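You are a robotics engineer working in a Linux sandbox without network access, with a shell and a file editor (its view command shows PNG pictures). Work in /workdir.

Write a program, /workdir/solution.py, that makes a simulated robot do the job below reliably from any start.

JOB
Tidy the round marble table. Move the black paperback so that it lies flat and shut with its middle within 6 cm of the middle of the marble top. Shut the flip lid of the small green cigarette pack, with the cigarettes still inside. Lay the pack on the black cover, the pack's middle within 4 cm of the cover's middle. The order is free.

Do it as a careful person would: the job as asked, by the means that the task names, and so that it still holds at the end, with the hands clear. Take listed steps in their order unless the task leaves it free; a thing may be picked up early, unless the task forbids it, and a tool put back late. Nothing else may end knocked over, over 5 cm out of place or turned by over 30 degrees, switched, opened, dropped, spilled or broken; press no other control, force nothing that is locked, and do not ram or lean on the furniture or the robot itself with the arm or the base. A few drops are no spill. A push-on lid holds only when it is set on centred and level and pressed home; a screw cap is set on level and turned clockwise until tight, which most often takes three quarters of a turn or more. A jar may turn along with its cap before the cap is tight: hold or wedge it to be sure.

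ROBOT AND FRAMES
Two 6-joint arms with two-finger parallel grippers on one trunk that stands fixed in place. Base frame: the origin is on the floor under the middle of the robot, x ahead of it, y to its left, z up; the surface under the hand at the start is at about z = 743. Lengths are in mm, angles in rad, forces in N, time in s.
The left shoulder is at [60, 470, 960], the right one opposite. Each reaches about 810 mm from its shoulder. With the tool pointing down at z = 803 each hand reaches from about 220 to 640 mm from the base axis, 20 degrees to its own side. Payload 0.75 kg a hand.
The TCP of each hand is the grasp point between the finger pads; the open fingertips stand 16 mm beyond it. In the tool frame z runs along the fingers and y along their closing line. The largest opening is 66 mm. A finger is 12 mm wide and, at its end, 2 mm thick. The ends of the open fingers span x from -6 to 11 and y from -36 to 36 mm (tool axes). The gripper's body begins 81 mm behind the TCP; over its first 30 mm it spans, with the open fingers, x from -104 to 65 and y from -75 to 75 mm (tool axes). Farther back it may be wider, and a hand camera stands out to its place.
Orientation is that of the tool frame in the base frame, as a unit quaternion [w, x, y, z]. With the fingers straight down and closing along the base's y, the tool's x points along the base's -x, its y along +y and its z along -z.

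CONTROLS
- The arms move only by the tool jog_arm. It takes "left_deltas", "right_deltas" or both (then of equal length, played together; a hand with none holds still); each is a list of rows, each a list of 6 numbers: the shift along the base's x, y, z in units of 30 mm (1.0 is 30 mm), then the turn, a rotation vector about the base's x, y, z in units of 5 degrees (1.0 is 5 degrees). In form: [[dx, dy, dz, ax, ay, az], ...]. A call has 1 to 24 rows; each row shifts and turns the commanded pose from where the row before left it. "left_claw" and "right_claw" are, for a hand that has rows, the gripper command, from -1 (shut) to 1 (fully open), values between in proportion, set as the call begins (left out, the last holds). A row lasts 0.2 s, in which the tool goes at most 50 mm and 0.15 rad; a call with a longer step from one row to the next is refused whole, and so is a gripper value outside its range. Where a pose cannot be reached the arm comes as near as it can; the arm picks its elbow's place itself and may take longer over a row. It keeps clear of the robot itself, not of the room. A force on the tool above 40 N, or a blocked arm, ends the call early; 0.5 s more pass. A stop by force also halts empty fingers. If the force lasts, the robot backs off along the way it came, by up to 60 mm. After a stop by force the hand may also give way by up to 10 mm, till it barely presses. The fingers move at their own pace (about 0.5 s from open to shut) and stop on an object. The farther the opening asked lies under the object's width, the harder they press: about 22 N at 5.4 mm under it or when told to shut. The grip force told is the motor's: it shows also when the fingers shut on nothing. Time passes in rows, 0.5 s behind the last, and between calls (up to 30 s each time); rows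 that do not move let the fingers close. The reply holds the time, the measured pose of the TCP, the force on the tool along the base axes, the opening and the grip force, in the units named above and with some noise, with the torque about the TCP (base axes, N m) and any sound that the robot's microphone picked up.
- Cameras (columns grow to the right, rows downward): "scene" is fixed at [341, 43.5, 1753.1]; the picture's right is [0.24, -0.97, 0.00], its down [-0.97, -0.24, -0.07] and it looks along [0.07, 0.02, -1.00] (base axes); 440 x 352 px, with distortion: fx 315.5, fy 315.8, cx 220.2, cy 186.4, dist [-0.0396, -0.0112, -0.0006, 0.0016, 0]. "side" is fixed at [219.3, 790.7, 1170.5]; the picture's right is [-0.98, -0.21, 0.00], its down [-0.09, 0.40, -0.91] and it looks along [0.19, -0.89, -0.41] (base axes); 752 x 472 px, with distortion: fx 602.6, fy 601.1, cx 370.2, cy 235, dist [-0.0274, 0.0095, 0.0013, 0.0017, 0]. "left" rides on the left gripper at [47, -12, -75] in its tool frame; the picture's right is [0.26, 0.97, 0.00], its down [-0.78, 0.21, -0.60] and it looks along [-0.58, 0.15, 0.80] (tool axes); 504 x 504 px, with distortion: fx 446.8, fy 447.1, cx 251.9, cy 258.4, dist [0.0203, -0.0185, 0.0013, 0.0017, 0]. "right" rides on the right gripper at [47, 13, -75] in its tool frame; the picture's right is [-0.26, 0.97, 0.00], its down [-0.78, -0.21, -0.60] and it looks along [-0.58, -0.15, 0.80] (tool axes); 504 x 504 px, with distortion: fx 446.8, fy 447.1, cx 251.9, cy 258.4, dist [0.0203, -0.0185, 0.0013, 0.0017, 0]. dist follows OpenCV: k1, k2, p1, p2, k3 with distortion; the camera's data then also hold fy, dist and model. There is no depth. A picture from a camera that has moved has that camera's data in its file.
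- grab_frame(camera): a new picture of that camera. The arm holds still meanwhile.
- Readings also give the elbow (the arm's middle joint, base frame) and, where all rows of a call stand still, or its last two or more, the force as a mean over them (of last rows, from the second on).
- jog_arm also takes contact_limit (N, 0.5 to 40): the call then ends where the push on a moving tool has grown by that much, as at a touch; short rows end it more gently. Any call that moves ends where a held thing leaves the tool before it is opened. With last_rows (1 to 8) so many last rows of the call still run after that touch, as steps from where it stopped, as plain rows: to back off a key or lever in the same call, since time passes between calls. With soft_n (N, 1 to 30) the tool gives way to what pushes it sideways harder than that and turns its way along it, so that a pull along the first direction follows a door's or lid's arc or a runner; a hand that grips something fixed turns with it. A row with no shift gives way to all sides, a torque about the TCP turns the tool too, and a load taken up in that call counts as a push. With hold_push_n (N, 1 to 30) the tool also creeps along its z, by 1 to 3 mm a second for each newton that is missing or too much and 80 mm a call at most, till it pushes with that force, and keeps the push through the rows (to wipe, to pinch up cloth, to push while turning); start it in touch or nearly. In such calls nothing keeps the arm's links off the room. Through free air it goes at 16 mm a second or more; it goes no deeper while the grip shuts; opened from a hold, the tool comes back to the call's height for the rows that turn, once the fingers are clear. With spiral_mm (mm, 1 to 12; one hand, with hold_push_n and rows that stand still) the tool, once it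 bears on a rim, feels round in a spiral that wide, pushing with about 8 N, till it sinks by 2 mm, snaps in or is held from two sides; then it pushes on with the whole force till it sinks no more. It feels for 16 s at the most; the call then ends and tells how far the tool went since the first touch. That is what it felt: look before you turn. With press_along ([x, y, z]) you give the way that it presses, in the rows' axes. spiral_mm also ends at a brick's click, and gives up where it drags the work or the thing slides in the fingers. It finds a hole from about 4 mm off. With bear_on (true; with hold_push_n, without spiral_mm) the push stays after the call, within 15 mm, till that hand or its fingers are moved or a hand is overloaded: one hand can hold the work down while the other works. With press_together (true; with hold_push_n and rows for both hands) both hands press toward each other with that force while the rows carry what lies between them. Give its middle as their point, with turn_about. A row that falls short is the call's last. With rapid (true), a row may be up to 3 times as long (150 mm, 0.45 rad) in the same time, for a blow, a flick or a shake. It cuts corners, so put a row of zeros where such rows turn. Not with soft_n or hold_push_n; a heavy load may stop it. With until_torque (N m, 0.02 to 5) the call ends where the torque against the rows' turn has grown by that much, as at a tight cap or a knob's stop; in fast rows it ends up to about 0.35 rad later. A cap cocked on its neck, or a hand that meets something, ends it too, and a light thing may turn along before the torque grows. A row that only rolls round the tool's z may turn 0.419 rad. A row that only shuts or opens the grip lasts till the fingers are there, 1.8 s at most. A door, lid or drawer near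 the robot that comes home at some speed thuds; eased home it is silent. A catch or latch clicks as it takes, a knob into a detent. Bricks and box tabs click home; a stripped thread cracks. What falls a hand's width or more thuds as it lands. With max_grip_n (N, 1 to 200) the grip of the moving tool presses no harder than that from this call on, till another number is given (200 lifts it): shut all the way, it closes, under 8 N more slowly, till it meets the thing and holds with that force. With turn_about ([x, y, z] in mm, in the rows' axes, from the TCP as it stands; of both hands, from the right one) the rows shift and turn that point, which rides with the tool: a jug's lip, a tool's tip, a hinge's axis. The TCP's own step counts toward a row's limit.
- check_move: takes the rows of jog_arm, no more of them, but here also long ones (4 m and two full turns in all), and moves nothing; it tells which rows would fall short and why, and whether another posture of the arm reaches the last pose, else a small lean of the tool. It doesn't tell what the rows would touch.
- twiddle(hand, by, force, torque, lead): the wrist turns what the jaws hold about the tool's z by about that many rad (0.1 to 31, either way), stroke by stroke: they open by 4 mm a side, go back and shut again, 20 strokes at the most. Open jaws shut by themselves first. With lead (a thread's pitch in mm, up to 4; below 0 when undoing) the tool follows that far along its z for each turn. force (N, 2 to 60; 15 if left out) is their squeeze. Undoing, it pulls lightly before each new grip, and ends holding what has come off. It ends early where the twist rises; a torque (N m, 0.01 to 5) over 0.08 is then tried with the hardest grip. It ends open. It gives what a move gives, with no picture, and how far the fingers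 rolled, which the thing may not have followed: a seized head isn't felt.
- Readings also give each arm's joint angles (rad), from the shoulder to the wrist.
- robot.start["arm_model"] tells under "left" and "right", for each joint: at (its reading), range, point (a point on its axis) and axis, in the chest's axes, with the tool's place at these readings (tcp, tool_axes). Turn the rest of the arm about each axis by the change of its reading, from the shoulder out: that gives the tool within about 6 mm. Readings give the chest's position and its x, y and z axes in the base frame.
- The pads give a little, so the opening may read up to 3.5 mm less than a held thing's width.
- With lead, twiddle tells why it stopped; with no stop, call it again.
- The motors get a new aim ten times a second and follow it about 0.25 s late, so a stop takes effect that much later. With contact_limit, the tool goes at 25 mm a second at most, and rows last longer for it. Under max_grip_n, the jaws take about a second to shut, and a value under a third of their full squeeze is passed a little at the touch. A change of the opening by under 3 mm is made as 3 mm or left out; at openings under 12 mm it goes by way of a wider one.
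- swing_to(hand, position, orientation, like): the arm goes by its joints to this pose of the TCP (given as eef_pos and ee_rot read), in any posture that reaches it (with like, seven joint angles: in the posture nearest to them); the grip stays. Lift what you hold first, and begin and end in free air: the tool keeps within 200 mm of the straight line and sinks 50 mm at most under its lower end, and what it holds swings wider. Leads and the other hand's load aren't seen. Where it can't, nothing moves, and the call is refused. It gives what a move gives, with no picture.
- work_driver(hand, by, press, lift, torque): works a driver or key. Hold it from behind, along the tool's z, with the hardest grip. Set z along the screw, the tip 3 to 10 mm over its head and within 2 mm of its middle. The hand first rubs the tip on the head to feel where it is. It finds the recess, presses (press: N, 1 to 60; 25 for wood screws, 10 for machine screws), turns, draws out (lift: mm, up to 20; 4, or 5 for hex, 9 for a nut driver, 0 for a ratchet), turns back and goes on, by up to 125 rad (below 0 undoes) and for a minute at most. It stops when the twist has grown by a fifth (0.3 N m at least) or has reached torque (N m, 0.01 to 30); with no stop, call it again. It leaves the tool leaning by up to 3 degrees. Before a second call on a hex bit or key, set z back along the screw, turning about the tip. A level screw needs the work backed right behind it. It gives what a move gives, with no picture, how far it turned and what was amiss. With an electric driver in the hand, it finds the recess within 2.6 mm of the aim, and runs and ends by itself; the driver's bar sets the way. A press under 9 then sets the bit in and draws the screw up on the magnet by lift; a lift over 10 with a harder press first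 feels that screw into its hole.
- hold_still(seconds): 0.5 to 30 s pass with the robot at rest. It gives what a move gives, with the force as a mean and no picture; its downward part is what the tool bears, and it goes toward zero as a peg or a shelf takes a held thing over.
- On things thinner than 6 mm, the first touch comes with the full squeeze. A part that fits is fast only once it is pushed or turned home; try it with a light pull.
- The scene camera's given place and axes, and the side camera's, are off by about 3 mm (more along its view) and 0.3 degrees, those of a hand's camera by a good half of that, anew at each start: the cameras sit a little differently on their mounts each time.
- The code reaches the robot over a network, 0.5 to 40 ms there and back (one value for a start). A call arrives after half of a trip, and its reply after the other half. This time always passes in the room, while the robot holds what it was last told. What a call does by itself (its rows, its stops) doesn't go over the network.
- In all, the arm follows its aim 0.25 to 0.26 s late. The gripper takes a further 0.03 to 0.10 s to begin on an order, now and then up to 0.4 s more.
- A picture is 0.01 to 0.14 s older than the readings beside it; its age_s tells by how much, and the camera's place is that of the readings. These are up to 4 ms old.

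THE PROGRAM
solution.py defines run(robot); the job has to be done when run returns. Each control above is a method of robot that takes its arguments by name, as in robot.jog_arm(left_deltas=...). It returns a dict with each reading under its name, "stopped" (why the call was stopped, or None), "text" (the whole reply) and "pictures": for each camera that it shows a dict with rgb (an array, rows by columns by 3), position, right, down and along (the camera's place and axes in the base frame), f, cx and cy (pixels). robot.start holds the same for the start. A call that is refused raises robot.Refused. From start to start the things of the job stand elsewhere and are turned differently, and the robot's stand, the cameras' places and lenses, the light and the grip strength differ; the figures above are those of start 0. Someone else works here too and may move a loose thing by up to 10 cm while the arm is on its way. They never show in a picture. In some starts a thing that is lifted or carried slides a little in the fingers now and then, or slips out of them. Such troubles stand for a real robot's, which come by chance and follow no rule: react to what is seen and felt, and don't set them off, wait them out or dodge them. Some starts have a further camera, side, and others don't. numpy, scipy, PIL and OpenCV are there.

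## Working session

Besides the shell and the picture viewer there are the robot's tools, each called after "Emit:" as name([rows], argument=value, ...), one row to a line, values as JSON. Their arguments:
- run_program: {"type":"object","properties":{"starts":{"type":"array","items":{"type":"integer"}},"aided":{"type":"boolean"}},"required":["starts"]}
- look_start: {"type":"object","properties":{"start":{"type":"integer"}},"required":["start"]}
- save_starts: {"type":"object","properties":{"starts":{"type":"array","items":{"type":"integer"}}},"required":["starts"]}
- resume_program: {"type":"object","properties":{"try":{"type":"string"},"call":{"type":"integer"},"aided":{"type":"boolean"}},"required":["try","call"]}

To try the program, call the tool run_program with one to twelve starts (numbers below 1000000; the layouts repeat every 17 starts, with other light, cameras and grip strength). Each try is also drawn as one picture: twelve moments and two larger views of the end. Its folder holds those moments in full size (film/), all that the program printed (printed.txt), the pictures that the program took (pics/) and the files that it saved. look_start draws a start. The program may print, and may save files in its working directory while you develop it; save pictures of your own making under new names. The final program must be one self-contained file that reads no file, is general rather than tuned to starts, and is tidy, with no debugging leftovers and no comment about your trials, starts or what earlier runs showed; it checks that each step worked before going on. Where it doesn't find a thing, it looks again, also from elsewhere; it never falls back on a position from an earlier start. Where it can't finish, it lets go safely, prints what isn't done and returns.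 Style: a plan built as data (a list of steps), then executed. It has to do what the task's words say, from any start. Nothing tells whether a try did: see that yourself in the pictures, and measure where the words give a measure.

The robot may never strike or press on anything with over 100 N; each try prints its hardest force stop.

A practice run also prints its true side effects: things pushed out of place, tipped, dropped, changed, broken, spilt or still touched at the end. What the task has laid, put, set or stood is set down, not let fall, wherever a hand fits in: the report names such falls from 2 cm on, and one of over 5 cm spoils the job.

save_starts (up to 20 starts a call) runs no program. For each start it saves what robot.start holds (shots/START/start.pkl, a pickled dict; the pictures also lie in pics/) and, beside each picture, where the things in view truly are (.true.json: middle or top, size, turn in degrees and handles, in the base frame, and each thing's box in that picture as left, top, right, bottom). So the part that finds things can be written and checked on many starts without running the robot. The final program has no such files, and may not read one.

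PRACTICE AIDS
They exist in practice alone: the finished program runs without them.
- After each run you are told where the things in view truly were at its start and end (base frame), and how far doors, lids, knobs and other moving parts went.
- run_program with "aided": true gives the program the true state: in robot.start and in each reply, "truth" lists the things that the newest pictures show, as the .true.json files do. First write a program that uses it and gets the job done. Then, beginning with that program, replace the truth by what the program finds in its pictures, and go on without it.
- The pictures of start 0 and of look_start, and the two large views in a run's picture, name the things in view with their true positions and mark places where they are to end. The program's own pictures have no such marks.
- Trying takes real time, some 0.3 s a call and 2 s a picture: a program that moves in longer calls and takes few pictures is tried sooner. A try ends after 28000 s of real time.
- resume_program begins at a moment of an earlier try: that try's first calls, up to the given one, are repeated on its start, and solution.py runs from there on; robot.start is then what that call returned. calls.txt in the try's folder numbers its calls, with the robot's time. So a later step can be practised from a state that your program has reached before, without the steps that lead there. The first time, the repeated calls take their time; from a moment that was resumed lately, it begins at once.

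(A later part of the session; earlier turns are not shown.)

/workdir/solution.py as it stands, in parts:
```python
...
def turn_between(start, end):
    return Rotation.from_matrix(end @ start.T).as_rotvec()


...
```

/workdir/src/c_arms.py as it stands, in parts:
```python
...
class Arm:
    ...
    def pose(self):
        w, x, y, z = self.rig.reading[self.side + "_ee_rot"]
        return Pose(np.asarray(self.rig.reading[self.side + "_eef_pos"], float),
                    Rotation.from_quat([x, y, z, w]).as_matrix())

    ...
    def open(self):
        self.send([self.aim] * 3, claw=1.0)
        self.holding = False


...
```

```bash
cd /workdir && grep -n "within and np.linalg.norm" src/c_arms.py && sed -n 1,200p src/c_arms.py
```

```text
131:            if np.linalg.norm(self.pose.p - pose.p) < within and np.linalg.norm(turn_between(self.pose.R, pose.R)) < 0.02:
# ---------------------------------------------------------------- arms

TIPS = np.array([2.5, 0.0, 16.0])
SIGHT = unit([-47.0, 0.0, 75.0])
GRIPPER_BOXES = [corners((-35, 65), (-80, 80), (-125, -70)), corners((-110, 0), (-35, 35), (-160, -75)),
                 corners((-35, 35), (-45, 45), (-200, -120))]
SAFE_Z = TABLE_Z + 130
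LEAST_EASE = 0.09


class Arm:
    """One arm. Its command leads each joint by the joint's friction, so that the tool goes where it is sent."""

    FRICTION = np.array([0.007, 0.044, 0.018, 0.007, 0.010, 0.006])

    def __init__(self, rig, side):
        self.rig, self.side = rig, side
        model = rig.reading["arm_model"][side]
        joints = np.array([model["point"][i] for i in (1, 3, 5)] + [model["tcp"]], float)
        self.shoulder = joints[0] + rig.reading["chest position"]
        self.upper, self.fore, self.hand = np.linalg.norm(np.diff(joints, axis=0), axis=1)
        self.bend = np.arctan2(gap(joints[1], joints[0]), joints[1, 2] - joints[0, 2]) - model["at"][1]
        low, high = np.delete(np.asarray(model["range"], float), 2, 0).T
        self.low = np.maximum(low, [-2.0, -1.2, 0.45, -1.8, 0.2, -np.pi])
        self.high = np.minimum(high, [2.0, np.pi, np.pi, 1.8, np.pi, np.pi])
        self.rest = Pose(np.array([300.0, np.sign(self.shoulder[1]) * 420, 1000.0]), pointing(0.0, 0.0))
        self.aim, self.offset = self.pose, np.zeros(6)
        self.friction, self.way = self.FRICTION, np.zeros(6)
        self.holding = False

    @property
    def pose(self):
        w, x, y, z = self.rig.reading[self.side + "_ee_rot"]
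        return Pose(np.asarray(self.rig.reading[self.side + "_eef_pos"], float),
                    Rotation.from_quat([x, y, z, w]).as_matrix())

    @property
    def width(self):
        return float(self.rig.reading[self.side + "_width"])

    def forward(self, q):
        waist = turn(-UP * q[0])
        upper, fore = waist @ turn(ACROSS * (q[1] + self.bend)), waist @ turn(ACROSS * (q[1] + q[2]))
        R = fore @ turn(-UP * q[3]) @ turn(ACROSS * q[4]) @ turn(-UP * q[5])
        return Pose(self.shoulder + upper[:, 2] * self.upper + fore[:, 2] * self.fore + R[:, 2] * self.hand, R)

    def inverse(self, pose):
        """Joint angles for a pose. For one out of reach, those of the arm stretched toward it."""
        wrist = pose.p - pose.R[:, 2] * self.hand - self.shoulder
        r, a, b = np.linalg.norm(wrist), self.upper, self.fore
        slope = np.arccos(wrist[2] / r)
        upper = slope - np.arccos(np.clip((a * a + r * r - b * b) / (2 * a * r), -1, 1))
        fore = slope + np.arccos(np.clip((b * b + r * r - a * a) / (2 * b * r), -1, 1))
        M = (turn(UP * bearing(wrist)) @ turn(ACROSS * fore)).T @ pose.R
        return np.array([-bearing(wrist), upper - self.bend, fore - upper + self.bend, -bearing(M[:, 2]),
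                         np.arccos(np.clip(M[2, 2], -1, 1)), -np.arctan2(M[2, 1], -M[2, 0])])

    def ease(self, *poses):
        """How far the joints keep from their limits and from singular postures in all these poses."""
        q = np.array([self.inverse(pose) for pose in poses])
        return float(np.minimum(q - self.low, self.high - q).min())

    def outward(self, point):
        return bearing(point - self.shoulder)

    def bodies(self, fingers_only):
        """Convex bodies that enclose the arm."""
        pose = self.pose
        for y in (self.width / 2, -self.width / 2):
            tip = corners((-8, 13), (y - np.sign(y) * 2, y + np.sign(y) * 6), (18,))
            root = corners((-20, 22), (y - np.sign(y) * 2, y + np.sign(y) * 22), (-45,))
            yield pose.at(np.vstack([tip, root]))
            if not fingers_only:
                yield pose.at(np.vstack([root, root * [1.5, 1.0, 1.7]]))
        if not fingers_only:
            yield from (pose.at(box) for box in GRIPPER_BOXES)
            cube = corners((-35, 35), (-35, 35), (-35, 35))
            elbow = np.asarray(self.rig.reading[self.side + "_elbow"], float)
            for end in (self.shoulder, pose.at(-UP * self.hand)):
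                yield np.vstack([elbow + cube, end + cube])

    def send(self, aims, claw=None, **options):
        rows = []
        for aim in aims:
            shift, spin = aim.p - self.aim.p, turn_between(self.aim.R, aim.R)
            count = int(max(np.linalg.norm(shift) / 48, np.linalg.norm(spin) / 0.145)) + 1
            rows += [(np.r_[shift / 30, np.degrees(spin) / 5] / count).tolist()] * count
            self.aim = aim
        if claw is not None:
            options[self.side + "_claw"] = claw
        for first in range(0, len(rows), 24):
            self.rig.reading = self.rig.robot.jog_arm(**{self.side + "_deltas": rows[first:first + 24]}, **options)
            if self.rig.reading["stopped"]:
                self.aim, self.offset = self.pose, np.zeros(6)
                raise Setback(f"the {self.side} arm was stopped: {self.rig.reading['stopped']}")

    def follow(self, path, learn):
        """Go through a list of postures. With learn, what is missed at the end corrects later commands."""
        start = passed = self.inverse(self.pose)
        way, aims = self.way, []
        for q, coming in zip(path, path[1:] + path[-1:]):
            moving = np.abs(coming - passed) > 0.0015
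            way = np.where(moving, np.sign(coming - passed), way)
            passed = np.where(moving, q, passed)
            lead = self.offset + way * self.friction / 2
            aims += [self.forward(posture + lead) for posture in ([q] if aims else [start, q])]
        self.send(aims)
        JOINTS.append(dict(side=self.side, start=start, want=path[-1], aim=self.inverse(self.aim), got=self.inverse(self.pose), way=way, learn=learn, holding=self.holding, n=len(path), last=path[-1] - ([start] + path)[-2]))  # DEV
        if learn:
            reached = self.inverse(self.pose)
            missed = np.clip(wrap(path[-1] - reached), -0.08, 0.08)
            reversed_way = ((reached - start) * way > 0.002) & (way * self.way < 0)
            self.friction = np.clip(self.friction + reversed_way * way * missed / 2,
                                    0.5 * self.FRICTION, 1.6 * self.FRICTION)
            self.offset = lead + missed - way * self.friction / 2
        self.way = way

    def glide(self, *poses, speed, learn=True):
        """Go along straight lines through the poses."""
        path = []
        for start, end in zip((self.pose,) + poses, poses):
            spin = np.linalg.norm(turn_between(start.R, end.R))
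            count = int(max(np.linalg.norm(end.p - start.p) / (0.2 * speed), spin / min(0.12, 0.0015 * speed))) + 1
            path += [self.inverse(start.toward(end, (i + 1) / count)) for i in range(count)]
        if np.abs(np.diff([self.inverse(self.pose)] + path, axis=0)).max() > 1.5:
            raise Setback(f"the {self.side} wrist would have to flip")
        self.follow(path, learn)

    def settle(self, pose, speed, within=2.0):
        for _ in range(3):
            if np.linalg.norm(self.pose.p - pose.p) < within and np.linalg.norm(turn_between(self.pose.R, pose.R)) < 0.02:
                return
            self.glide(pose, speed=speed)

    def rise(self):
        if self.pose.p[2] < SAFE_Z - 20:
            self.glide(drawn_back(self.pose), speed=120)

    def travel(self, pose):
        """Go to a pose by way of the free air above the things on the table, with the other arm out of the way."""
        if pose is not self.rest:
            self.rig.park(but=self)
        self.rise()
        start, end = self.inverse(self.pose), self.inverse(drawn_back(pose))
        count = int(np.abs(end - start).max() / 0.09) + 2
        route = [self.forward(start + (end - start) * share) for share in np.linspace(0, 1, count + 1)[1:]]
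        self.follow([self.inverse(way.moved(UP * max(0, SAFE_Z - 20 - way.p[2]))) for way in route], True)
        self.settle(pose, speed=100, within=4.0 if pose.p[2] < SAFE_Z else 25.0)

    def descend(self, pose):
        """Go down to a pose just above a surface, unless something holds the fingers up on the way."""
        for speed in (40, 25):
            self.glide(pose.moved(UP * 3), speed=speed)
            note("descend", self.pose.p - pose.p)  # DEV
        if self.pose.p[2] > pose.p[2] + 9:
            raise Setback(f"the {self.side} hand has met something on its way down")
        self.settle(pose, speed=25)

    def bear_down(self):
        """Lower what the hand holds until a surface takes it."""
        pose = self.pose
        while pose.at(TIPS)[2] > TABLE_Z - 6 and self.pose.p[2] < pose.p[2] + 4.5:
            pose = pose.moved(-UP * 4)
            self.glide(pose, speed=20, learn=False)

    def wait(self):
        self.send([self.aim] * 4)

    def grip(self, force):
        self.holding = True
        self.send([self.aim] * 7, claw=-1.0, max_grip_n=force)

    def open(self):
        self.send([self.aim] * 3, claw=1.0)
        self.holding = False


def drawn_back(pose):
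    """The pose, drawn back along the fingers to the safe height."""
    return pose.moved(pose.R[:, 2] * max(0.0, SAFE_Z - pose.p[2]) / min(pose.R[2, 2], -0.5))


class Rig:
    """The robot's arms and cameras."""

    def __init__(self, robot):
        self.robot, self.reading = robot, robot.start
        self.arms = [Arm(self, side) for side in SIDES]
        self.fixed_cameras = [name for name in ("scene", "side") if name in robot.start["pictures"]]

    def park(self, but=None):
        for arm in self.arms:
            if arm is not but and np.linalg.norm(arm.pose.p - arm.rest.p) > 40:
                arm.travel(arm.rest)

    def view(self, camera):
        view = View(self.robot.grab_frame(camera=camera)["pictures"][camera], camera in self.fixed_cameras)
        for arm in self.arms:
            if view.fixed or arm.side == camera:
                for body in arm.bodies(fingers_only=not view.fixed):
```

```bash
cd /workdir && cat src/f_job.py && cat build.py
```

```text
# ---------------------------------------------------------------- the job

GRIP_FORCE = 12.0
BOOK_NEAR_ENOUGH, PACK_NEAR_ENOUGH = 42.0, 26.0


class Job:
    """The checks and actions that the plan is made of."""

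    def __init__(self, robot):
        self.rig = Rig(robot)
        self.scene = Scene(self.rig)
        self.push = self.arm = self.grip = self.target = None
        self.failed_grips = []

    # What is done

    def pack_lies_free(self):
        """Whether a finger fits on either side of the pack. Failed grips raise the demand."""
        scene = self.scene
        if not (scene.pack and scene.book) or leans(scene.pack) or scene.over_book(scene.pack_middle):
            return True
        return finger_room(scene.pack, scene.book) > 8 + min(8 * len(self.failed_grips), 16)

    def lid_is_shut(self):
        return self.pack_is_found() and self.scene.lid_shut

    def book_is_centred(self):
        return self.book_is_found() and gap(self.scene.book.p, self.scene.table) < BOOK_NEAR_ENOUGH

    def pack_is_on_cover(self):
        scene = self.scene
        return self.pack_is_found() and self.book_is_found() and gap(scene.pack_middle, scene.book.p) < PACK_NEAR_ENOUGH

    # What can be done

    def pack_is_found(self):
        return self.scene.pack is not None

    def book_is_found(self):
        return self.scene.book is not None and self.scene.table is not None

    def book_can_make_room(self):
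        return self.plan_push(routes_away(self.scene.book, self.scene.pack))

    def book_can_be_centred(self):
        return self.book_is_found() and self.plan_push(routes_to(self.scene.book, self.scene.table))

    def pack_can_be_laid(self):
        return self.book_is_found() and self.lid_is_shut()

    # Pushing the book

    def plan_push(self, routes):
        """Choose the first push of the best route that is free and within reach. Tell whether there is one."""
        scene, book = self.scene, self.scene.book
        clutter, unseen, pack = book.local(scene.clutter), book.local(scene.unseen), np.zeros((0, 3))
        if scene.pack and not scene.over_book(scene.pack_middle):
            pack = book.local(scene.pack.at(PACK_FOOTPRINT))
        options = []
        for cost, legs in routes:
            near_clutter = crowding(clutter, 18, legs)
            if len(pack) == 0 or (near_clutter < 14 and crowding(pack, 35, legs) < 3):
                cost += 1.5 * near_clutter + 0.5 * crowding(unseen, 18, legs) + 0.5 * crowding(pack, 45, legs)
                options.append((cost, legs))
        for _, legs in sorted(options, key=itemgetter(0)):
            shifts = [book.R[:, :2] @ leg for leg in legs]
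            pushes = [best_push(self.rig.arms, book.moved(sum(shifts[:i])), shift) for i, shift in enumerate(shifts)]
            if all(pushes):
                note("route", round(_), legs, [(p.arm.side, round(p.ease, 2), round(p.merit, 2)) for p in pushes])  # DEV
                self.push = pushes[0]
                return True
        return False

    def check_book(self, expected, *more_cameras):
        """Tell whether the book is in sight; it must then be about where it is expected."""
        seen = self.scene.track_book(*more_cameras)
        if seen and has_moved(expected, self.scene.book):
            raise Setback("the book is not where it should be")
        return seen

    def reach_behind_book(self):
        push = self.push
        push.arm.travel(push.start.moved(UP * 50))
        self.check_book(push.book, push.arm.side)
        push.arm.descend(push.start)
        self.check_book(push.book)

    def push_book(self):
        """Push in strokes, each aimed anew from where the book is seen and how it has turned."""
        scene, push, arm = self.scene, self.push, self.push.arm
        tips, goal = push.touch, push.book.p + push.shift
        for _ in range(int(np.linalg.norm(push.shift) / STROKE) + 3):
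            rest = goal - scene.book.p
            ahead = rest @ push.normal
            if ahead < 5:
                break
            aside = rest - push.normal * ahead
            aside *= min(1.0, 0.25 * ahead / (np.linalg.norm(aside) + 1e-9))
            stroke = (push.normal * ahead + aside) / np.ceil(ahead / STROKE)
            tips = tips + stroke
            arm.glide(push.tool(tips), speed=45)
            scene.shift_book(stroke)
            if self.check_book(Pose(scene.book.p, push.book.R)):
                push.yaw -= 0.7 * np.clip(wrap(scene.book.yaw - push.book.yaw), -0.1, 0.1)
            note("stroke", stroke, "tips", arm.pose.at(TIPS) - tips, "book", scene.book.p, np.degrees(scene.book.yaw))  # DEV
        arm.glide(arm.pose.moved(-push.normal * 14), speed=50)

    # Looking at the pack

    def close_looks(self):
        """Look at the pack with the hands, from side after side. Each sight of it tells whether its lid is shut."""
        scene = self.scene
        for arm, pose in vantages(sorted(self.rig.arms, key=lambda arm: arm is not self.arm), scene.pack_middle, 125):
            arm.travel(pose)
            view = self.rig.view(arm.side)
            if scene.spot_pack(view, scene.pack_middle, 130):
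                scene.lid_shut = shows_shut_lid(view, scene.pack)
                yield scene.lid_shut

    def look_at_pack(self):
        if next(self.close_looks(), None) is None:
            raise Setback("the hands' cameras do not show the pack")

    def check_lid(self):
        if not any(islice(self.close_looks(), 3)):
            raise Setback("the pack does not show with its lid shut")

    # Choosing how to take the pack

    def choose_grip(self, targets):
        """Choose the hand, the grip and the pack's next pose. targets(arm, grip) gives costs and poses."""
        pack, options = self.scene.pack, []
        for arm, (rank, grip) in product(self.rig.arms, enumerate(GRIPS)):
            grasp = pack @ grip
            ease = arm.ease(grasp, drawn_back(short_of(grasp, 50)))
            if ease <= LEAST_EASE or not clears_table(grasp):
                continue
            for cost, target in targets(arm, grip):
                least = min(ease, arm.ease(target @ grip, (target @ grip).moved(UP * 20)))
                if least > LEAST_EASE:
                    cost += 0.5 * rank + 150 * max(0.0, 0.27 - least) + 8 * self.failed_grips.count(grip)
                    options.append((cost + 6 * abs(wrap(target.yaw - pack.yaw)), arm, grip, target))
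        if not options:
            raise Setback("no hand can reach the pack and take it where it has to go")
        _, self.arm, self.grip, self.target = min(options, key=itemgetter(0))
        note("grip", self.arm.side, GRIPS.index(self.grip), "cost", round(_), "target", self.target.at(PACK_MIDDLE))  # DEV

    def choose_grip_for_lid(self):
        self.choose_grip(lambda arm, grip: [(0.0, rolling(self.scene.pack)[-1])])

    def choose_grip_for_carrying(self):
        places_to_regrip = self.places_to_regrip()
        self.choose_grip(lambda arm, grip: places_on_cover(self.scene.book, arm, grip) + places_to_regrip)

    def places_to_regrip(self):
        """Costs and poses of free places on the marble, where the pack lies handy for the arm nearest the book."""
        scene, places = self.scene, []
        arm = min(self.rig.arms, key=lambda arm: gap(arm.shoulder, scene.book.p))
        for point in (grid(-280, 280, -280, 280, 56.0) + scene.table).reshape(-1, 3):
            if scene.room_at(point) > 70 and 420 < gap(point, arm.shoulder) < 620:
                cost = 100 + 0.1 * gap(point, scene.pack_middle)
                places += [(cost, lying_pack(point, arm.outward(point) + flip, TABLE_Z)) for flip in (0.0, np.pi)]
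        return places

    # Handling the pack

    def take_pack(self):
        scene, arm, planned = self.scene, self.arm, self.scene.pack
        self.failed_grips.append(self.grip)
        arm.travel(short_of(planned @ self.grip, 50))
        if not scene.spot_pack(self.rig.view(arm.side), scene.pack_middle, 60) or has_moved(planned, scene.pack):
            raise Setback("the hand's camera does not show the pack where it lay")
        arm.descend(scene.pack @ self.grip)
        arm.grip(GRIP_FORCE)
        note("gripped", arm.width, "off", (scene.pack @ self.grip).local(arm.pose.p))  # DEV
        self.check_hold()
        self.failed_grips.clear()
        self.grip = scene.pack.inverse() @ arm.pose

    def check_hold(self):
        if not has_pack(self.arm):
            raise Setback("the pack is not between the fingers")

    def move_pack(self, *poses, **options):
        self.arm.glide(*(pose @ self.grip for pose in poses), **options)
        self.scene.pack = self.arm.pose @ self.grip.inverse()
        self.check_hold()

    def first_in_reach(self, poses):
        return next((pose for pose in poses if self.arm.ease(pose @ self.grip) > LEAST_EASE), None)

    def roll_lid_shut(self):
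        if not self.scene.lid_shut:
            self.move_pack(*rolling(self.scene.pack), speed=15, learn=False)

    def lift_pack(self):
        self.check_book(self.scene.book)
        lifted = at_carrying_height(self.scene.pack)
        for _ in range(3):
            self.move_pack(lifted, speed=45)
            if self.scene.pack_middle[2] > lifted.at(PACK_MIDDLE)[2] - 6:
                return
        raise Setback("the pack does not come up")

    def carry_pack(self):
        """Carry the pack low to its place, and after the book if that has been moved meanwhile."""
        scene, book = self.scene, self.scene.book
        detour = [self.first_in_reach(tilts(at_carrying_height(pose)))
                  for pose in way_onto(book, scene.pack, self.target) if scene.over_marble(pose.at(PACK_MIDDLE))]
        self.move_pack(*filter(None, detour), at_carrying_height(self.target), speed=70)
        if scene.track_book() and has_moved(book, scene.book):
            self.target = self.first_in_reach(pose for _, pose in places_on_cover(scene.book, self.arm, self.grip))
            if self.target is None:
                raise Setback("the book has been moved out of the hand's reach")
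            self.move_pack(at_carrying_height(self.target), speed=70)

    def set_pack_down(self):
        self.move_pack(self.target.moved(UP * 4), speed=30)
        self.arm.bear_down()
        note("down", self.arm.pose.p - (self.target @ self.grip).p)  # DEV

    def let_go(self):
        self.arm.open()
        self.arm.rise()

    def make_safe(self):
        """Set down whatever a hand holds, and lift the hands clear."""
        for arm in self.rig.arms:
            if arm.holding:
                with suppress(Setback):
                    arm.wait()
                    if has_pack(arm):
                        arm.bear_down()
                arm.open()
            arm.rise()


# ---------------------------------------------------------------- the plan

@dataclass(frozen=True)
class Step:
    goal: str
    is_done: Callable
    is_ready: Callable
    actions: tuple
    tries: int


PLAN = [
    Step(goal="the book leaves room for the fingers beside the pack",
         is_done=Job.pack_lies_free, is_ready=Job.book_can_make_room,
         actions=(Job.reach_behind_book, Job.push_book),
         tries=3),
    Step(goal="the lid of the pack is shut",
         is_done=Job.lid_is_shut, is_ready=Job.pack_is_found,
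         actions=(Job.look_at_pack, Job.choose_grip_for_lid, Job.take_pack, Job.roll_lid_shut, Job.let_go,
                  Job.check_lid),
         tries=6),
    Step(goal="the black paperback lies in the middle of the marble",
         is_done=Job.book_is_centred, is_ready=Job.book_can_be_centred,
         actions=(Job.reach_behind_book, Job.push_book),
         tries=10),
    Step(goal="the pack lies in the middle of the black cover",
         is_done=Job.pack_is_on_cover, is_ready=Job.pack_can_be_laid,
         actions=(Job.check_lid, Job.choose_grip_for_carrying, Job.take_pack, Job.lift_pack, Job.carry_pack,
                  Job.set_pack_down, Job.let_go, Job.check_lid),
         tries=8),
]
SPARE_LOOKS = 2


def execute(plan, job, troubles):
    """Look, take the first step that is due and can be taken, and look again, until all are done or none can be."""
    taken, idle_looks = [], 0
    while idle_looks <= SPARE_LOOKS:
        idle_looks += 1
        try:
            job.make_safe()
            job.scene.survey()
            note("survey", job.scene.table, job.scene.book and (job.scene.book.p, np.degrees(job.scene.book.yaw).round()), job.scene.pack and (job.scene.pack_middle, np.degrees(job.scene.pack.yaw).round()), "clutter", len(job.scene.clutter))  # DEV
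            due = [step for step in plan if not step.is_done(job)]
            if not due:
                return
            step = next((step for step in due if taken.count(step) < step.tries and step.is_ready(job)), None)
            if step:
                taken.append(step)
                idle_looks = 0
                for action in step.actions:
                    note(">", action.__name__)  # DEV
                    action(job)
        except troubles as trouble:
            print(f"Setback: {trouble}")
    with suppress(*troubles):
        job.make_safe()


def run(robot):
    job = Job(robot)
    execute(PLAN, job, (Setback, robot.Refused))
    undone = [step.goal for step in PLAN if not step.is_done(job)]
    print("NOT done: " + "; ".join(undone) if undone else "The job is done.")
import glob,sys,re
dev=len(sys.argv)>1
text='\n\n'.join(open(f).read() for f in sorted(glob.glob('/workdir/src/*.py')))
if dev: text+=''.join(open('/workdir/dev/'+n+'.py').read() for n in sys.argv[1:])
else: text=''.join(l for l in text.splitlines(True) if not l.rstrip().endswith('# DEV'))
compile(text,'solution.py','exec'); open('/workdir/solution.py','w').write(text); print(len(text.splitlines()),'lines')
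```

```bash
cd /workdir && python3 - <<'E'
p='src/c_arms.py'
t=open(p).read()
old="""            if np.linalg.norm(self.pose.p - pose.p) < within and np.linalg.norm(turn_between(self.pose.R, pose.R)) < 0.02:
"""
new="""            askew = np.linalg.norm(turn_between(self.pose.R, pose.R))
            if np.linalg.norm(self.pose.p - pose.p) < within and askew < 0.02:
"""
assert old in t
open(p,'w').write(t.replace(old,new))
E
python3 build.py && awk 'length>120' solution.py | head; grep -n "note(\|JOINTS\|DEV\|truth\|open(" solution.py; md5sum solution.py
```

```text
1183 lines
566:    def open(self):
1107:        self.arm.open()
1118:                arm.open()
30f484a3ca2a414b219ac512201d07b6  solution.py
```

Emit:
run_program(starts=[100,101,102,103,104,105,106,107,108,109,110,111], aided=false)

```text
start 100: the program ran to its end; ended at 150 s after 93 calls; force stops 0; side effects: none; picture: runs/017_start100/film.png
truly, at the start (base frame, mm): black paperback book middle [451.0, 223.0, 748.0], turned -46.0 degrees; round marble top top [572.0, 13.0, 743.0], turned 45.0 degrees; cigarette pack lid middle [322.0, -11.0, 752.0], turned to 98.9 degrees (shut 0.0, open 150.0); cigarette pack middle [359.0, -48.0, 759.0], turned 45.0 degrees; cover of the black paperback book middle [451.0, 223.0, 763.0], turned to -0.0 degrees (shut 0.0, open 180.0); front half of the black paperback book middle [451.0, 223.0, 758.0], turned to -0.0 degrees (shut 0.0, open 180.0); cigarette middle [368.0, -33.0, 755.0], turned 45.0 degrees; cover of the white paperback book middle [729.0, 175.0, 754.0], turned to -0.0 degrees (shut 0.0, open 180.0); front half of the white paperback book middle [729.0, 175.0, 751.0], turned to -0.0 degrees (shut 0.0, open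 180.0); white paperback book middle [729.0, 175.0, 746.0], turned 22.0 degrees
truly, at the end (base frame, mm): black paperback book middle [558.0, 20.0, 748.0], turned -43.0 degrees; round marble top top [572.0, 13.0, 743.0], turned 45.0 degrees; cigarette pack lid middle [537.0, 44.0, 777.0], turned to -0.0 degrees (shut 0.0, open 150.0); cigarette pack middle [569.0, 16.0, 774.0], turned 49.0 degrees
truly, parts that move: cigarette pack lid turns from 0 (shut) to 150 (open) degrees: 98.9 at the start, -0 to 98.9 on the way, -0 at the end; cover of the black paperback book turns from 0 (shut) to 180 (open) degrees: -0 at the start, -0 to -0 on the way, -0 at the end; front half of the black paperback book turns from 0 (shut) to 180 (open) degrees: -0 at the start, -0 to -0 on the way, -0 at the end; cover of the white paperback book turns from 0 (shut) to 180 (open) degrees: -0 at the start, -0 to -0 on the way, -0 at the end; front half of the white paperback book turns from 0 (shut) to 180 (open) degrees: -0 at the start, -0 to -0 on the way, -0 at the end
The job is done.

start 101: the program ran to its end; ended at 146 s after 95 calls; force stops 0; side effects: none; picture: runs/017_start101/film.png
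truly, at the start (base frame, mm): black paperback book middle [486.0, 258.0, 748.0], turned -46.0 degrees; round marble top top [607.0, 49.0, 743.0], turned 45.0 degrees; cigarette pack lid middle [358.0, 24.0, 752.0], turned to 98.9 degrees (shut 0.0, open 150.0); cigarette pack middle [395.0, -13.0, 759.0], turned 45.0 degrees; cover of the black paperback book middle [486.0, 258.0, 763.0], turned to -0.0 degrees (shut 0.0, open 180.0); front half of the black paperback book middle [486.0, 258.0, 758.0], turned to -0.0 degrees (shut 0.0, open 180.0); cigarette middle [379.0, -21.0, 755.0], turned 45.0 degrees; cigarette middle [385.0, -15.0, 755.0], turned 45.0 degrees; cigarette middle [391.0, -9.0, 755.0], turned 45.0 degrees; cigarette middle [397.0, -3.0, 755.0], turned 45.0 degrees; cigarette middle [403.0, 3.0, 755.0], turned 45.0 degrees
truly, at the end (base frame, mm): black paperback book middle [594.0, 45.0, 748.0], turned -45.0 degrees; round marble top top [607.0, 49.0, 743.0], turned 45.0 degrees; cigarette pack lid middle [569.0, 66.0, 777.0], turned to -0.0 degrees (shut 0.0, open 150.0); cigarette pack middle [603.0, 42.0, 774.0], turned 54.0 degrees
truly, parts that move: cigarette pack lid turns from 0 (shut) to 150 (open) degrees: 98.9 at the start, -0 to 98.9 on the way, -0 at the end; cover of the black paperback book turns from 0 (shut) to 180 (open) degrees: -0 at the start, -0 to 2.8 on the way, -0 at the end; front half of the black paperback book turns from 0 (shut) to 180 (open) degrees: -0 at the start, -0 to -0 on the way, -0 at the end; cover of the white paperback book turns from 0 (shut) to 180 (open) degrees: -0 at the start, -0 to -0 on the way, -0 at the end; front half of the white paperback book turns from 0 (shut) to 180 (open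) degrees: -0 at the start, -0 to -0 on the way, -0 at the end
The job is done.

start 102: the program ran to its end; ended at 143 s after 93 calls; force stops 0; side effects: none; picture: runs/017_start102/film.png
truly, at the start (base frame, mm): black paperback book middle [451.0, 223.0, 748.0], turned -46.0 degrees; round marble top top [572.0, 13.0, 743.0], turned 45.0 degrees; cigarette pack lid middle [322.0, -11.0, 752.0], turned to 98.9 degrees (shut 0.0, open 150.0); cigarette pack middle [359.0, -48.0, 759.0], turned 45.0 degrees; cigarette middle [350.0, -51.0, 755.0], turned 45.0 degrees; cigarette middle [356.0, -45.0, 755.0], turned 45.0 degrees; cigarette middle [362.0, -39.0, 755.0], turned 45.0 degrees; cigarette middle [368.0, -33.0, 755.0], turned 45.0 degrees; cover of the black paperback book middle [451.0, 223.0, 763.0], turned to -0.0 degrees (shut 0.0, open 180.0); front half of the black paperback book middle [451.0, 223.0, 758.0], turned to -0.0 degrees (shut 0.0, open 180.0); cover of the white paperback book middle [729.0, 175.0, 754.0], turned to -0.0 degrees (shut 0.0, open 180.0); front half of the white paperback book middle [729.0, 175.0, 751.0], turned to -0.0 degrees (shut 0.0, open 180.0)
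truly, at the end (base frame, mm): black paperback book middle [555.0, 9.0, 748.0], turned -47.0 degrees; round marble top top [572.0, 13.0, 743.0], turned 45.0 degrees; cigarette pack lid middle [531.0, 30.0, 777.0], turned to -0.0 degrees (shut 0.0, open 150.0); cigarette pack middle [560.0, 1.0, 774.0], turned 45.0 degrees
truly, parts that move: cigarette pack lid turns from 0 (shut) to 150 (open) degrees: 98.9 at the start, -0 to 98.9 on the way, -0 at the end; cover of the black paperback book turns from 0 (shut) to 180 (open) degrees: -0 at the start, -0 to -0 on the way, -0 at the end; front half of the black paperback book turns from 0 (shut) to 180 (open) degrees: -0 at the start, -0 to -0 on the way, -0 at the end; cover of the white paperback book turns from 0 (shut) to 180 (open) degrees: -0 at the start, -0 to -0 on the way, -0 at the end; front half of the white paperback book turns from 0 (shut) to 180 (open) degrees: -0 at the start, -0 to -0 on the way, -0 at the end
The job is done.

start 103: the program ran to its end; ended at 147 s after 97 calls; force stops 0; side effects: none; picture: runs/017_start103/film.png
truly, at the start (base frame, mm): black paperback book middle [451.0, 223.0, 748.0], turned -46.0 degrees; round marble top top [572.0, 13.0, 743.0], turned 45.0 degrees; cigarette pack lid middle [322.0, -11.0, 752.0], turned to 98.9 degrees (shut 0.0, open 150.0); cigarette pack middle [359.0, -48.0, 759.0], turned 45.0 degrees; cover of the black paperback book middle [451.0, 223.0, 763.0], turned to -0.0 degrees (shut 0.0, open 180.0); front half of the black paperback book middle [451.0, 223.0, 758.0], turned to -0.0 degrees (shut 0.0, open 180.0); cigarette middle [362.0, -39.0, 755.0], turned 45.0 degrees; cigarette middle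 [368.0, -33.0, 755.0], turned 45.0 degrees; cover of the white paperback book middle [729.0, 175.0, 754.0], turned to -0.0 degrees (shut 0.0, open 180.0); front half of the white paperback book middle [729.0, 175.0, 751.0], turned to -0.0 degrees (shut 0.0, open 180.0); white paperback book middle [729.0, 175.0, 746.0], turned 22.0 degrees
truly, at the end (base frame, mm): black paperback book middle [554.0, 8.0, 748.0], turned -44.0 degrees; round marble top top [572.0, 13.0, 743.0], turned 45.0 degrees; cigarette pack lid middle [530.0, 42.0, 777.0], turned to 0.0 degrees (shut 0.0, open 150.0); cigarette pack middle [563.0, 15.0, 774.0], turned 51.0 degrees
truly, parts that move: cigarette pack lid turns from 0 (shut) to 150 (open) degrees: 98.9 at the start, -0 to 98.9 on the way, 0 at the end; cover of the black paperback book turns from 0 (shut) to 180 (open) degrees: -0 at the start, -0 to -0 on the way, -0 at the end; front half of the black paperback book turns from 0 (shut) to 180 (open) degrees: -0 at the start, -0 to -0 on the way, -0 at the end; cover of the white paperback book turns from 0 (shut) to 180 (open) degrees: -0 at the start, -0 to -0 on the way, -0 at the end; front half of the white paperback book turns from 0 (shut) to 180 (open) degrees: -0 at the start, -0 to -0 on the way, -0 at the end
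The job is done.

start 104: the program ran to its end; ended at 132 s after 90 calls; force stops 0; side effects: none; picture: runs/017_start104/film.png
truly, at the start (base frame, mm): black paperback book middle [451.0, 294.0, 748.0], turned -46.0 degrees; round marble top top [572.0, 84.0, 743.0], turned 45.0 degrees; cigarette pack lid middle [322.0, 59.0, 752.0], turned to 98.9 degrees (shut 0.0, open 150.0); cigarette pack middle [359.0, 22.0, 759.0], turned 45.0 degrees; cigarette middle [344.0, 14.0, 755.0], turned 45.0 degrees; cigarette middle [350.0, 20.0, 755.0], turned 45.0 degrees; cigarette middle [356.0, 26.0, 755.0], turned 45.0 degrees; cigarette middle [362.0, 32.0, 755.0], turned 45.0 degrees; cigarette middle [368.0, 38.0, 755.0], turned 45.0 degrees; cover of the black paperback book middle [451.0, 294.0, 763.0], turned to -0.0 degrees (shut 0.0, open 180.0); front half of the black paperback book middle [451.0, 294.0, 758.0], turned to -0.0 degrees (shut 0.0, open 180.0)
truly, at the end (base frame, mm): black paperback book middle [556.0, 79.0, 748.0], turned -45.0 degrees; round marble top top [572.0, 84.0, 743.0], turned 45.0 degrees; cigarette pack lid middle [525.0, 106.0, 777.0], turned to -0.0 degrees (shut 0.0, open 150.0); cigarette pack middle [558.0, 80.0, 774.0], turned 52.0 degrees
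truly, parts that move: cigarette pack lid turns from 0 (shut) to 150 (open) degrees: 98.9 at the start, -0 to 98.9 on the way, -0 at the end; cover of the black paperback book turns from 0 (shut) to 180 (open) degrees: -0 at the start, -0 to -0 on the way, -0 at the end; front half of the black paperback book turns from 0 (shut) to 180 (open) degrees: -0 at the start, -0 to -0 on the way, -0 at the end; cover of the white paperback book turns from 0 (shut) to 180 (open) degrees: -0 at the start, -0 to -0 on the way, -0 at the end; front half of the white paperback book turns from 0 (shut) to 180 (open) degrees: -0 at the start, -0 to -0 on the way, -0 at the end
The job is done.

start 105: the program ran to its end; ended at 135 s after 88 calls; force stops 0; side effects: none; picture: runs/017_start105/film.png
truly, at the start (base frame, mm): black paperback book middle [451.0, 223.0, 748.0], turned -46.0 degrees; round marble top top [572.0, 13.0, 743.0], turned 45.0 degrees; cigarette pack lid middle [322.0, -11.0, 752.0], turned to 98.9 degrees (shut 0.0, open 150.0); cigarette pack middle [359.0, -48.0, 759.0], turned 45.0 degrees; cover of the black paperback book middle [451.0, 223.0, 763.0], turned to -0.0 degrees (shut 0.0, open 180.0); front half of the black paperback book middle [451.0, 223.0, 758.0], turned to -0.0 degrees (shut 0.0, open 180.0); cigarette middle [344.0, -57.0, 755.0], turned 45.0 degrees; cigarette middle [350.0, -51.0, 755.0], turned 45.0 degrees; cigarette middle [356.0, -45.0, 755.0], turned 45.0 degrees; cigarette middle [368.0, -33.0, 755.0], turned 45.0 degrees; cover of the white paperback book middle [729.0, 175.0, 754.0], turned to -0.0 degrees (shut 0.0, open 180.0); front half of the white paperback book middle [729.0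, 175.0, 751.0], turned to -0.0 degrees (shut 0.0, open 180.0); white paperback book middle [729.0, 175.0, 746.0], turned 22.0 degrees
truly, at the end (base frame, mm): black paperback book middle [555.0, 10.0, 748.0], turned -46.0 degrees; round marble top top [572.0, 13.0, 743.0], turned 45.0 degrees; cigarette pack lid middle [524.0, 27.0, 777.0], turned to -0.0 degrees (shut 0.0, open 150.0); cigarette pack middle [555.0, -2.0, 774.0], turned 47.0 degrees
truly, parts that move: cigarette pack lid turns from 0 (shut) to 150 (open) degrees: 98.9 at the start, 0 to 98.9 on the way, -0 at the end; cover of the black paperback book turns from 0 (shut) to 180 (open) degrees: -0 at the start, -0 to -0 on the way, -0 at the end; front half of the black paperback book turns from 0 (shut) to 180 (open) degrees: -0 at the start, -0 to -0 on the way, -0 at the end; cover of the white paperback book turns from 0 (shut) to 180 (open) degrees: -0 at the start, -0 to -0 on the way, -0 at the end; front half of the white paperback book turns from 0 (shut) to 180 (open) degrees: -0 at the start, -0 to -0 on the way, -0 at the end
The job is done.

start 106: the program ran to its end; ended at 163 s after 107 calls; force stops 0; side effects: none; picture: runs/017_start106/film.png
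truly, at the start (base frame, mm): black paperback book middle [451.0, 294.0, 748.0], turned -46.0 degrees; round marble top top [572.0, 84.0, 743.0], turned 45.0 degrees; cigarette pack lid middle [323.0, 59.0, 752.0], turned to 98.9 degrees (shut 0.0, open 150.0); cigarette pack middle [359.0, 22.0, 759.0], turned 45.0 degrees; cover of the black paperback book middle [451.0, 294.0, 763.0], turned to -0.0 degrees (shut 0.0, open 180.0); front half of the black paperback book middle [451.0, 294.0, 758.0], turned to -0.0 degrees (shut 0.0, open 180.0); cigarette middle [344.0, 14.0, 755.0], turned 45.0 degrees; cigarette middle [350.0, 20.0, 755.0], turned 45.0 degrees; cigarette middle [356.0, 26.0, 755.0], turned 45.0 degrees; cigarette middle [362.0, 32.0, 755.0], turned 45.0 degrees; cigarette middle [368.0, 38.0, 755.0], turned 45.0 degrees; cover of the white paperback book middle [729.0, 246.0, 754.0], turned to -0.0 degrees (shut 0.0, open 180.0); front half of the white paperback book middle [729.0, 246.0, 751.0], turned to -0.0 degrees (shut 0.0, open 180.0); white paperback book middle [729.0, 246.0, 746.0], turned 22.0 degrees
truly, at the end (base frame, mm): black paperback book middle [558.0, 81.0, 748.0], turned -57.0 degrees; round marble top top [572.0, 84.0, 743.0], turned 45.0 degrees; cigarette pack lid middle [532.0, 94.0, 777.0], turned to -0.0 degrees (shut 0.0, open 150.0); cigarette pack middle [561.0, 63.0, 774.0], turned 43.0 degrees
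truly, parts that move: cigarette pack lid turns from 0 (shut) to 150 (open) degrees: 98.9 at the start, -0 to 98.9 on the way, -0 at the end; cover of the black paperback book turns from 0 (shut) to 180 (open) degrees: -0 at the start, -0 to 0.8 on the way, -0 at the end; front half of the black paperback book turns from 0 (shut) to 180 (open) degrees: -0 at the start, -0 to -0 on the way, -0 at the end; cover of the white paperback book turns from 0 (shut) to 180 (open) degrees: -0 at the start, -0 to -0 on the way, -0 at the end; front half of the white paperback book turns from 0 (shut) to 180 (open) degrees: -0 at the start, -0 to -0 on the way, -0 at the end
The job is done.

start 107: the program ran to its end; ended at 144 s after 92 calls; force stops 0; side effects: none; picture: runs/017_start107/film.png
truly, at the start (base frame, mm): black paperback book middle [451.0, 223.0, 748.0], turned -46.0 degrees; round marble top top [572.0, 13.0, 743.0], turned 45.0 degrees; cigarette pack lid middle [322.0, -11.0, 752.0], turned to 98.9 degrees (shut 0.0, open 150.0); cigarette pack middle [359.0, -48.0, 759.0], turned 45.0 degrees; cover of the black paperback book middle [451.0, 223.0, 763.0], turned to -0.0 degrees (shut 0.0, open 180.0); front half of the black paperback book middle [451.0, 223.0, 758.0], turned to -0.0 degrees (shut 0.0, open 180.0); cigarette middle [344.0, -57.0, 755.0], turned 45.0 degrees; cigarette middle [350.0, -51.0, 755.0], turned 45.0 degrees; cigarette middle [356.0, -45.0, 755.0], turned 45.0 degrees; cigarette middle [362.0, -39.0, 755.0], turned 45.0 degrees; cigarette middle [368.0, -33.0, 755.0], turned 45.0 degrees
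truly, at the end (base frame, mm): black paperback book middle [556.0, 15.0, 748.0], turned -45.0 degrees; round marble top top [572.0, 13.0, 743.0], turned 45.0 degrees; cigarette pack lid middle [525.0, 36.0, 777.0], turned to -0.0 degrees (shut 0.0, open 150.0); cigarette pack middle [556.0, 7.0, 774.0], turned 48.0 degrees
truly, parts that move: cigarette pack lid turns from 0 (shut) to 150 (open) degrees: 98.9 at the start, -0 to 98.9 on the way, -0 at the end; cover of the black paperback book turns from 0 (shut) to 180 (open) degrees: -0 at the start, -0 to 1 on the way, -0 at the end; front half of the black paperback book turns from 0 (shut) to 180 (open) degrees: -0 at the start, -0 to -0 on the way, -0 at the end; cover of the white paperback book turns from 0 (shut) to 180 (open) degrees: -0 at the start, -0 to -0 on the way, -0 at the end; front half of the white paperback book turns from 0 (shut) to 180 (open) degrees: -0 at the start, -0 to -0 on the way, -0 at the end
The job is done.

start 108: the program ran to its end; ended at 180 s after 110 calls; force stops 0; side effects: none; picture: runs/017_start108/film.png
truly, at the start (base frame, mm): black paperback book middle [451.0, 223.0, 748.0], turned -46.0 degrees; round marble top top [572.0, 13.0, 743.0], turned 45.0 degrees; cigarette pack lid middle [322.0, -11.0, 752.0], turned to 98.9 degrees (shut 0.0, open 150.0); cigarette pack middle [359.0, -48.0, 759.0], turned 45.0 degrees; cover of the black paperback book middle [451.0, 223.0, 763.0], turned to -0.0 degrees (shut 0.0, open 180.0); front half of the black paperback book middle [451.0, 223.0, 758.0], turned to -0.0 degrees (shut 0.0, open 180.0); cigarette middle [350.0, -51.0, 755.0], turned 45.0 degrees; cigarette middle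 [356.0, -45.0, 755.0], turned 45.0 degrees; cigarette middle [362.0, -39.0, 755.0], turned 45.0 degrees; cigarette middle [368.0, -33.0, 755.0], turned 45.0 degrees; cover of the white paperback book middle [729.0, 175.0, 754.0], turned to -0.0 degrees (shut 0.0, open 180.0); front half of the white paperback book middle [729.0, 175.0, 751.0], turned to -0.0 degrees (shut 0.0, open 180.0); white paperback book middle [729.0, 175.0, 746.0], turned 22.0 degrees
truly, at the end (base frame, mm): black paperback book middle [558.0, 15.0, 748.0], turned -54.0 degrees; round marble top top [572.0, 13.0, 743.0], turned 45.0 degrees; cigarette pack lid middle [535.0, 42.0, 777.0], turned to -0.0 degrees (shut 0.0, open 150.0); cigarette pack middle [563.0, 11.0, 774.0], turned 43.0 degrees
truly, parts that move: cigarette pack lid turns from 0 (shut) to 150 (open) degrees: 98.9 at the start, -0 to 98.9 on the way, -0 at the end; cover of the black paperback book turns from 0 (shut) to 180 (open) degrees: -0 at the start, -0 to 1.2 on the way, -0 at the end; front half of the black paperback book turns from 0 (shut) to 180 (open) degrees: -0 at the start, -0 to -0 on the way, -0 at the end; cover of the white paperback book turns from 0 (shut) to 180 (open) degrees: -0 at the start, -0 to -0 on the way, -0 at the end; front half of the white paperback book turns from 0 (shut) to 180 (open) degrees: -0 at the start, -0 to -0 on the way, -0 at the end
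The job is done.

start 109: the program ran to its end; ended at 145 s after 88 calls; force stops 0; side effects: none; picture: runs/017_start109/film.png
truly, at the start (base frame, mm): black paperback book middle [416.0, 258.0, 748.0], turned -46.0 degrees; round marble top top [537.0, 49.0, 743.0], turned 45.0 degrees; cigarette pack lid middle [287.0, 24.0, 752.0], turned to 98.9 degrees (shut 0.0, open 150.0); cigarette pack middle [324.0, -13.0, 759.0], turned 45.0 degrees; cigarette middle [308.0, -21.0, 755.0], turned 45.0 degrees; cigarette middle [314.0, -15.0, 755.0], turned 45.0 degrees; cigarette middle [320.0, -9.0, 755.0], turned 45.0 degrees; cigarette middle [326.0, -3.0, 755.0], turned 45.0 degrees; cigarette middle [332.0, 3.0, 755.0], turned 45.0 degrees; cover of the black paperback book middle [416.0, 258.0, 763.0], turned to -0.0 degrees (shut 0.0, open 180.0); front half of the black paperback book middle [416.0, 258.0, 758.0], turned to -0.0 degrees (shut 0.0, open 180.0); cover of the white paperback book middle [694.0, 211.0, 754.0], turned to -0.0 degrees (shut 0.0, open 180.0); front half of the white paperback book middle [694.0, 211.0, 751.0], turned to -0.0 degrees (shut 0.0, open 180.0); white paperback book middle [694.0, 211.0, 746.0], turned 22.0 degrees
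truly, at the end (base frame, mm): black paperback book middle [517.0, 44.0, 748.0], turned -45.0 degrees; round marble top top [537.0, 49.0, 743.0], turned 45.0 degrees; cigarette pack lid middle [495.0, 69.0, 777.0], turned to -0.0 degrees (shut 0.0, open 150.0); cigarette pack middle [526.0, 41.0, 774.0], turned 48.0 degrees
truly, parts that move: cigarette pack lid turns from 0 (shut) to 150 (open) degrees: 98.9 at the start, -0 to 98.9 on the way, -0 at the end; cover of the black paperback book turns from 0 (shut) to 180 (open) degrees: -0 at the start, -0 to -0 on the way, -0 at the end; front half of the black paperback book turns from 0 (shut) to 180 (open) degrees: -0 at the start, -0 to -0 on the way, -0 at the end; cover of the white paperback book turns from 0 (shut) to 180 (open) degrees: -0 at the start, -0 to -0 on the way, -0 at the end; front half of the white paperback book turns from 0 (shut) to 180 (open) degrees: -0 at the start, -0 to -0 on the way, -0 at the end
Setback: the book is not where it should be
The job is done.

start 110: the program ran to its end; ended at 140 s after 90 calls; force stops 0; side effects: none; picture: runs/017_start110/film.png
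truly, at the start (base frame, mm): black paperback book middle [451.0, 223.0, 748.0], turned -46.0 degrees; round marble top top [572.0, 13.0, 743.0], turned 45.0 degrees; cigarette pack lid middle [322.0, -11.0, 752.0], turned to 98.9 degrees (shut 0.0, open 150.0); cigarette pack middle [359.0, -48.0, 759.0], turned 45.0 degrees; cover of the black paperback book middle [451.0, 223.0, 763.0], turned to -0.0 degrees (shut 0.0, open 180.0); front half of the black paperback book middle [451.0, 223.0, 758.0], turned to -0.0 degrees (shut 0.0, open 180.0); cigarette middle [344.0, -57.0, 755.0], turned 45.0 degrees; cigarette middle [368.0, -33.0, 755.0], turned 45.0 degrees; cover of the white paperback book middle [729.0, 175.0, 754.0], turned to -0.0 degrees (shut 0.0, open 180.0); front half of the white paperback book middle [729.0, 175.0, 751.0], turned to -0.0 degrees (shut 0.0, open 180.0); white paperback book middle [729.0, 175.0, 746.0], turned 22.0 degrees
truly, at the end (base frame, mm): black paperback book middle [552.0, 8.0, 748.0], turned -47.0 degrees; round marble top top [572.0, 13.0, 743.0], turned 45.0 degrees; cigarette pack lid middle [533.0, 29.0, 777.0], turned to -0.0 degrees (shut 0.0, open 150.0); cigarette pack middle [563.0, 0.0, 774.0], turned 46.0 degrees
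truly, parts that move: cigarette pack lid turns from 0 (shut) to 150 (open) degrees: 98.9 at the start, -0 to 98.9 on the way, -0 at the end; cover of the black paperback book turns from 0 (shut) to 180 (open) degrees: -0 at the start, -0 to -0 on the way, -0 at the end; front half of the black paperback book turns from 0 (shut) to 180 (open) degrees: -0 at the start, -0 to -0 on the way, -0 at the end; cover of the white paperback book turns from 0 (shut) to 180 (open) degrees: -0 at the start, -0 to -0 on the way, -0 at the end; front half of the white paperback book turns from 0 (shut) to 180 (open) degrees: -0 at the start, -0 to -0 on the way, -0 at the end
The job is done.

start 111: the program ran to its end; ended at 141 s after 94 calls; force stops 0; side effects: none; picture: runs/017_start111/film.png
truly, at the start (base frame, mm): black paperback book middle [451.0, 223.0, 748.0], turned -46.0 degrees; round marble top top [572.0, 13.0, 743.0], turned 45.0 degrees; cigarette pack lid middle [322.0, -11.0, 752.0], turned to 98.9 degrees (shut 0.0, open 150.0); cigarette pack middle [359.0, -48.0, 759.0], turned 45.0 degrees; cigarette middle [344.0, -57.0, 755.0], turned 45.0 degrees; cigarette middle [350.0, -51.0, 755.0], turned 45.0 degrees; cigarette middle [356.0, -45.0, 755.0], turned 45.0 degrees; cigarette middle [362.0, -39.0, 755.0], turned 45.0 degrees; cigarette middle [368.0, -33.0, 755.0], turned 45.0 degrees; cover of the black paperback book middle [451.0, 223.0, 763.0], turned to -0.0 degrees (shut 0.0, open 180.0); front half of the black paperback book middle [451.0, 223.0, 758.0], turned to -0.0 degrees (shut 0.0, open 180.0); cover of the white paperback book middle [729.0, 175.0, 754.0], turned to -0.0 degrees (shut 0.0, open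 180.0); front half of the white paperback book middle [729.0, 175.0, 751.0], turned to -0.0 degrees (shut 0.0, open 180.0); white paperback book middle [729.0, 175.0, 746.0], turned 22.0 degrees
truly, at the end (base frame, mm): black paperback book middle [557.0, 18.0, 748.0], turned -44.0 degrees; round marble top top [572.0, 13.0, 743.0], turned 45.0 degrees; cigarette pack lid middle [530.0, 47.0, 777.0], turned to -0.0 degrees (shut 0.0, open 150.0); cigarette pack middle [562.0, 21.0, 774.0], turned 51.0 degrees
truly, parts that move: cigarette pack lid turns from 0 (shut) to 150 (open) degrees: 98.9 at the start, -0 to 98.9 on the way, -0 at the end; cover of the black paperback book turns from 0 (shut) to 180 (open) degrees: -0 at the start, -0 to 4.7 on the way, -0 at the end; front half of the black paperback book turns from 0 (shut) to 180 (open) degrees: -0 at the start, -0 to -0 on the way, -0 at the end; cover of the white paperback book turns from 0 (shut) to 180 (open) degrees: -0 at the start, -0 to -0 on the way, -0 at the end; front half of the white paperback book turns from 0 (shut) to 180 (open) degrees: -0 at the start, -0 to -0 on the way, -0 at the end
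The job is done.
```

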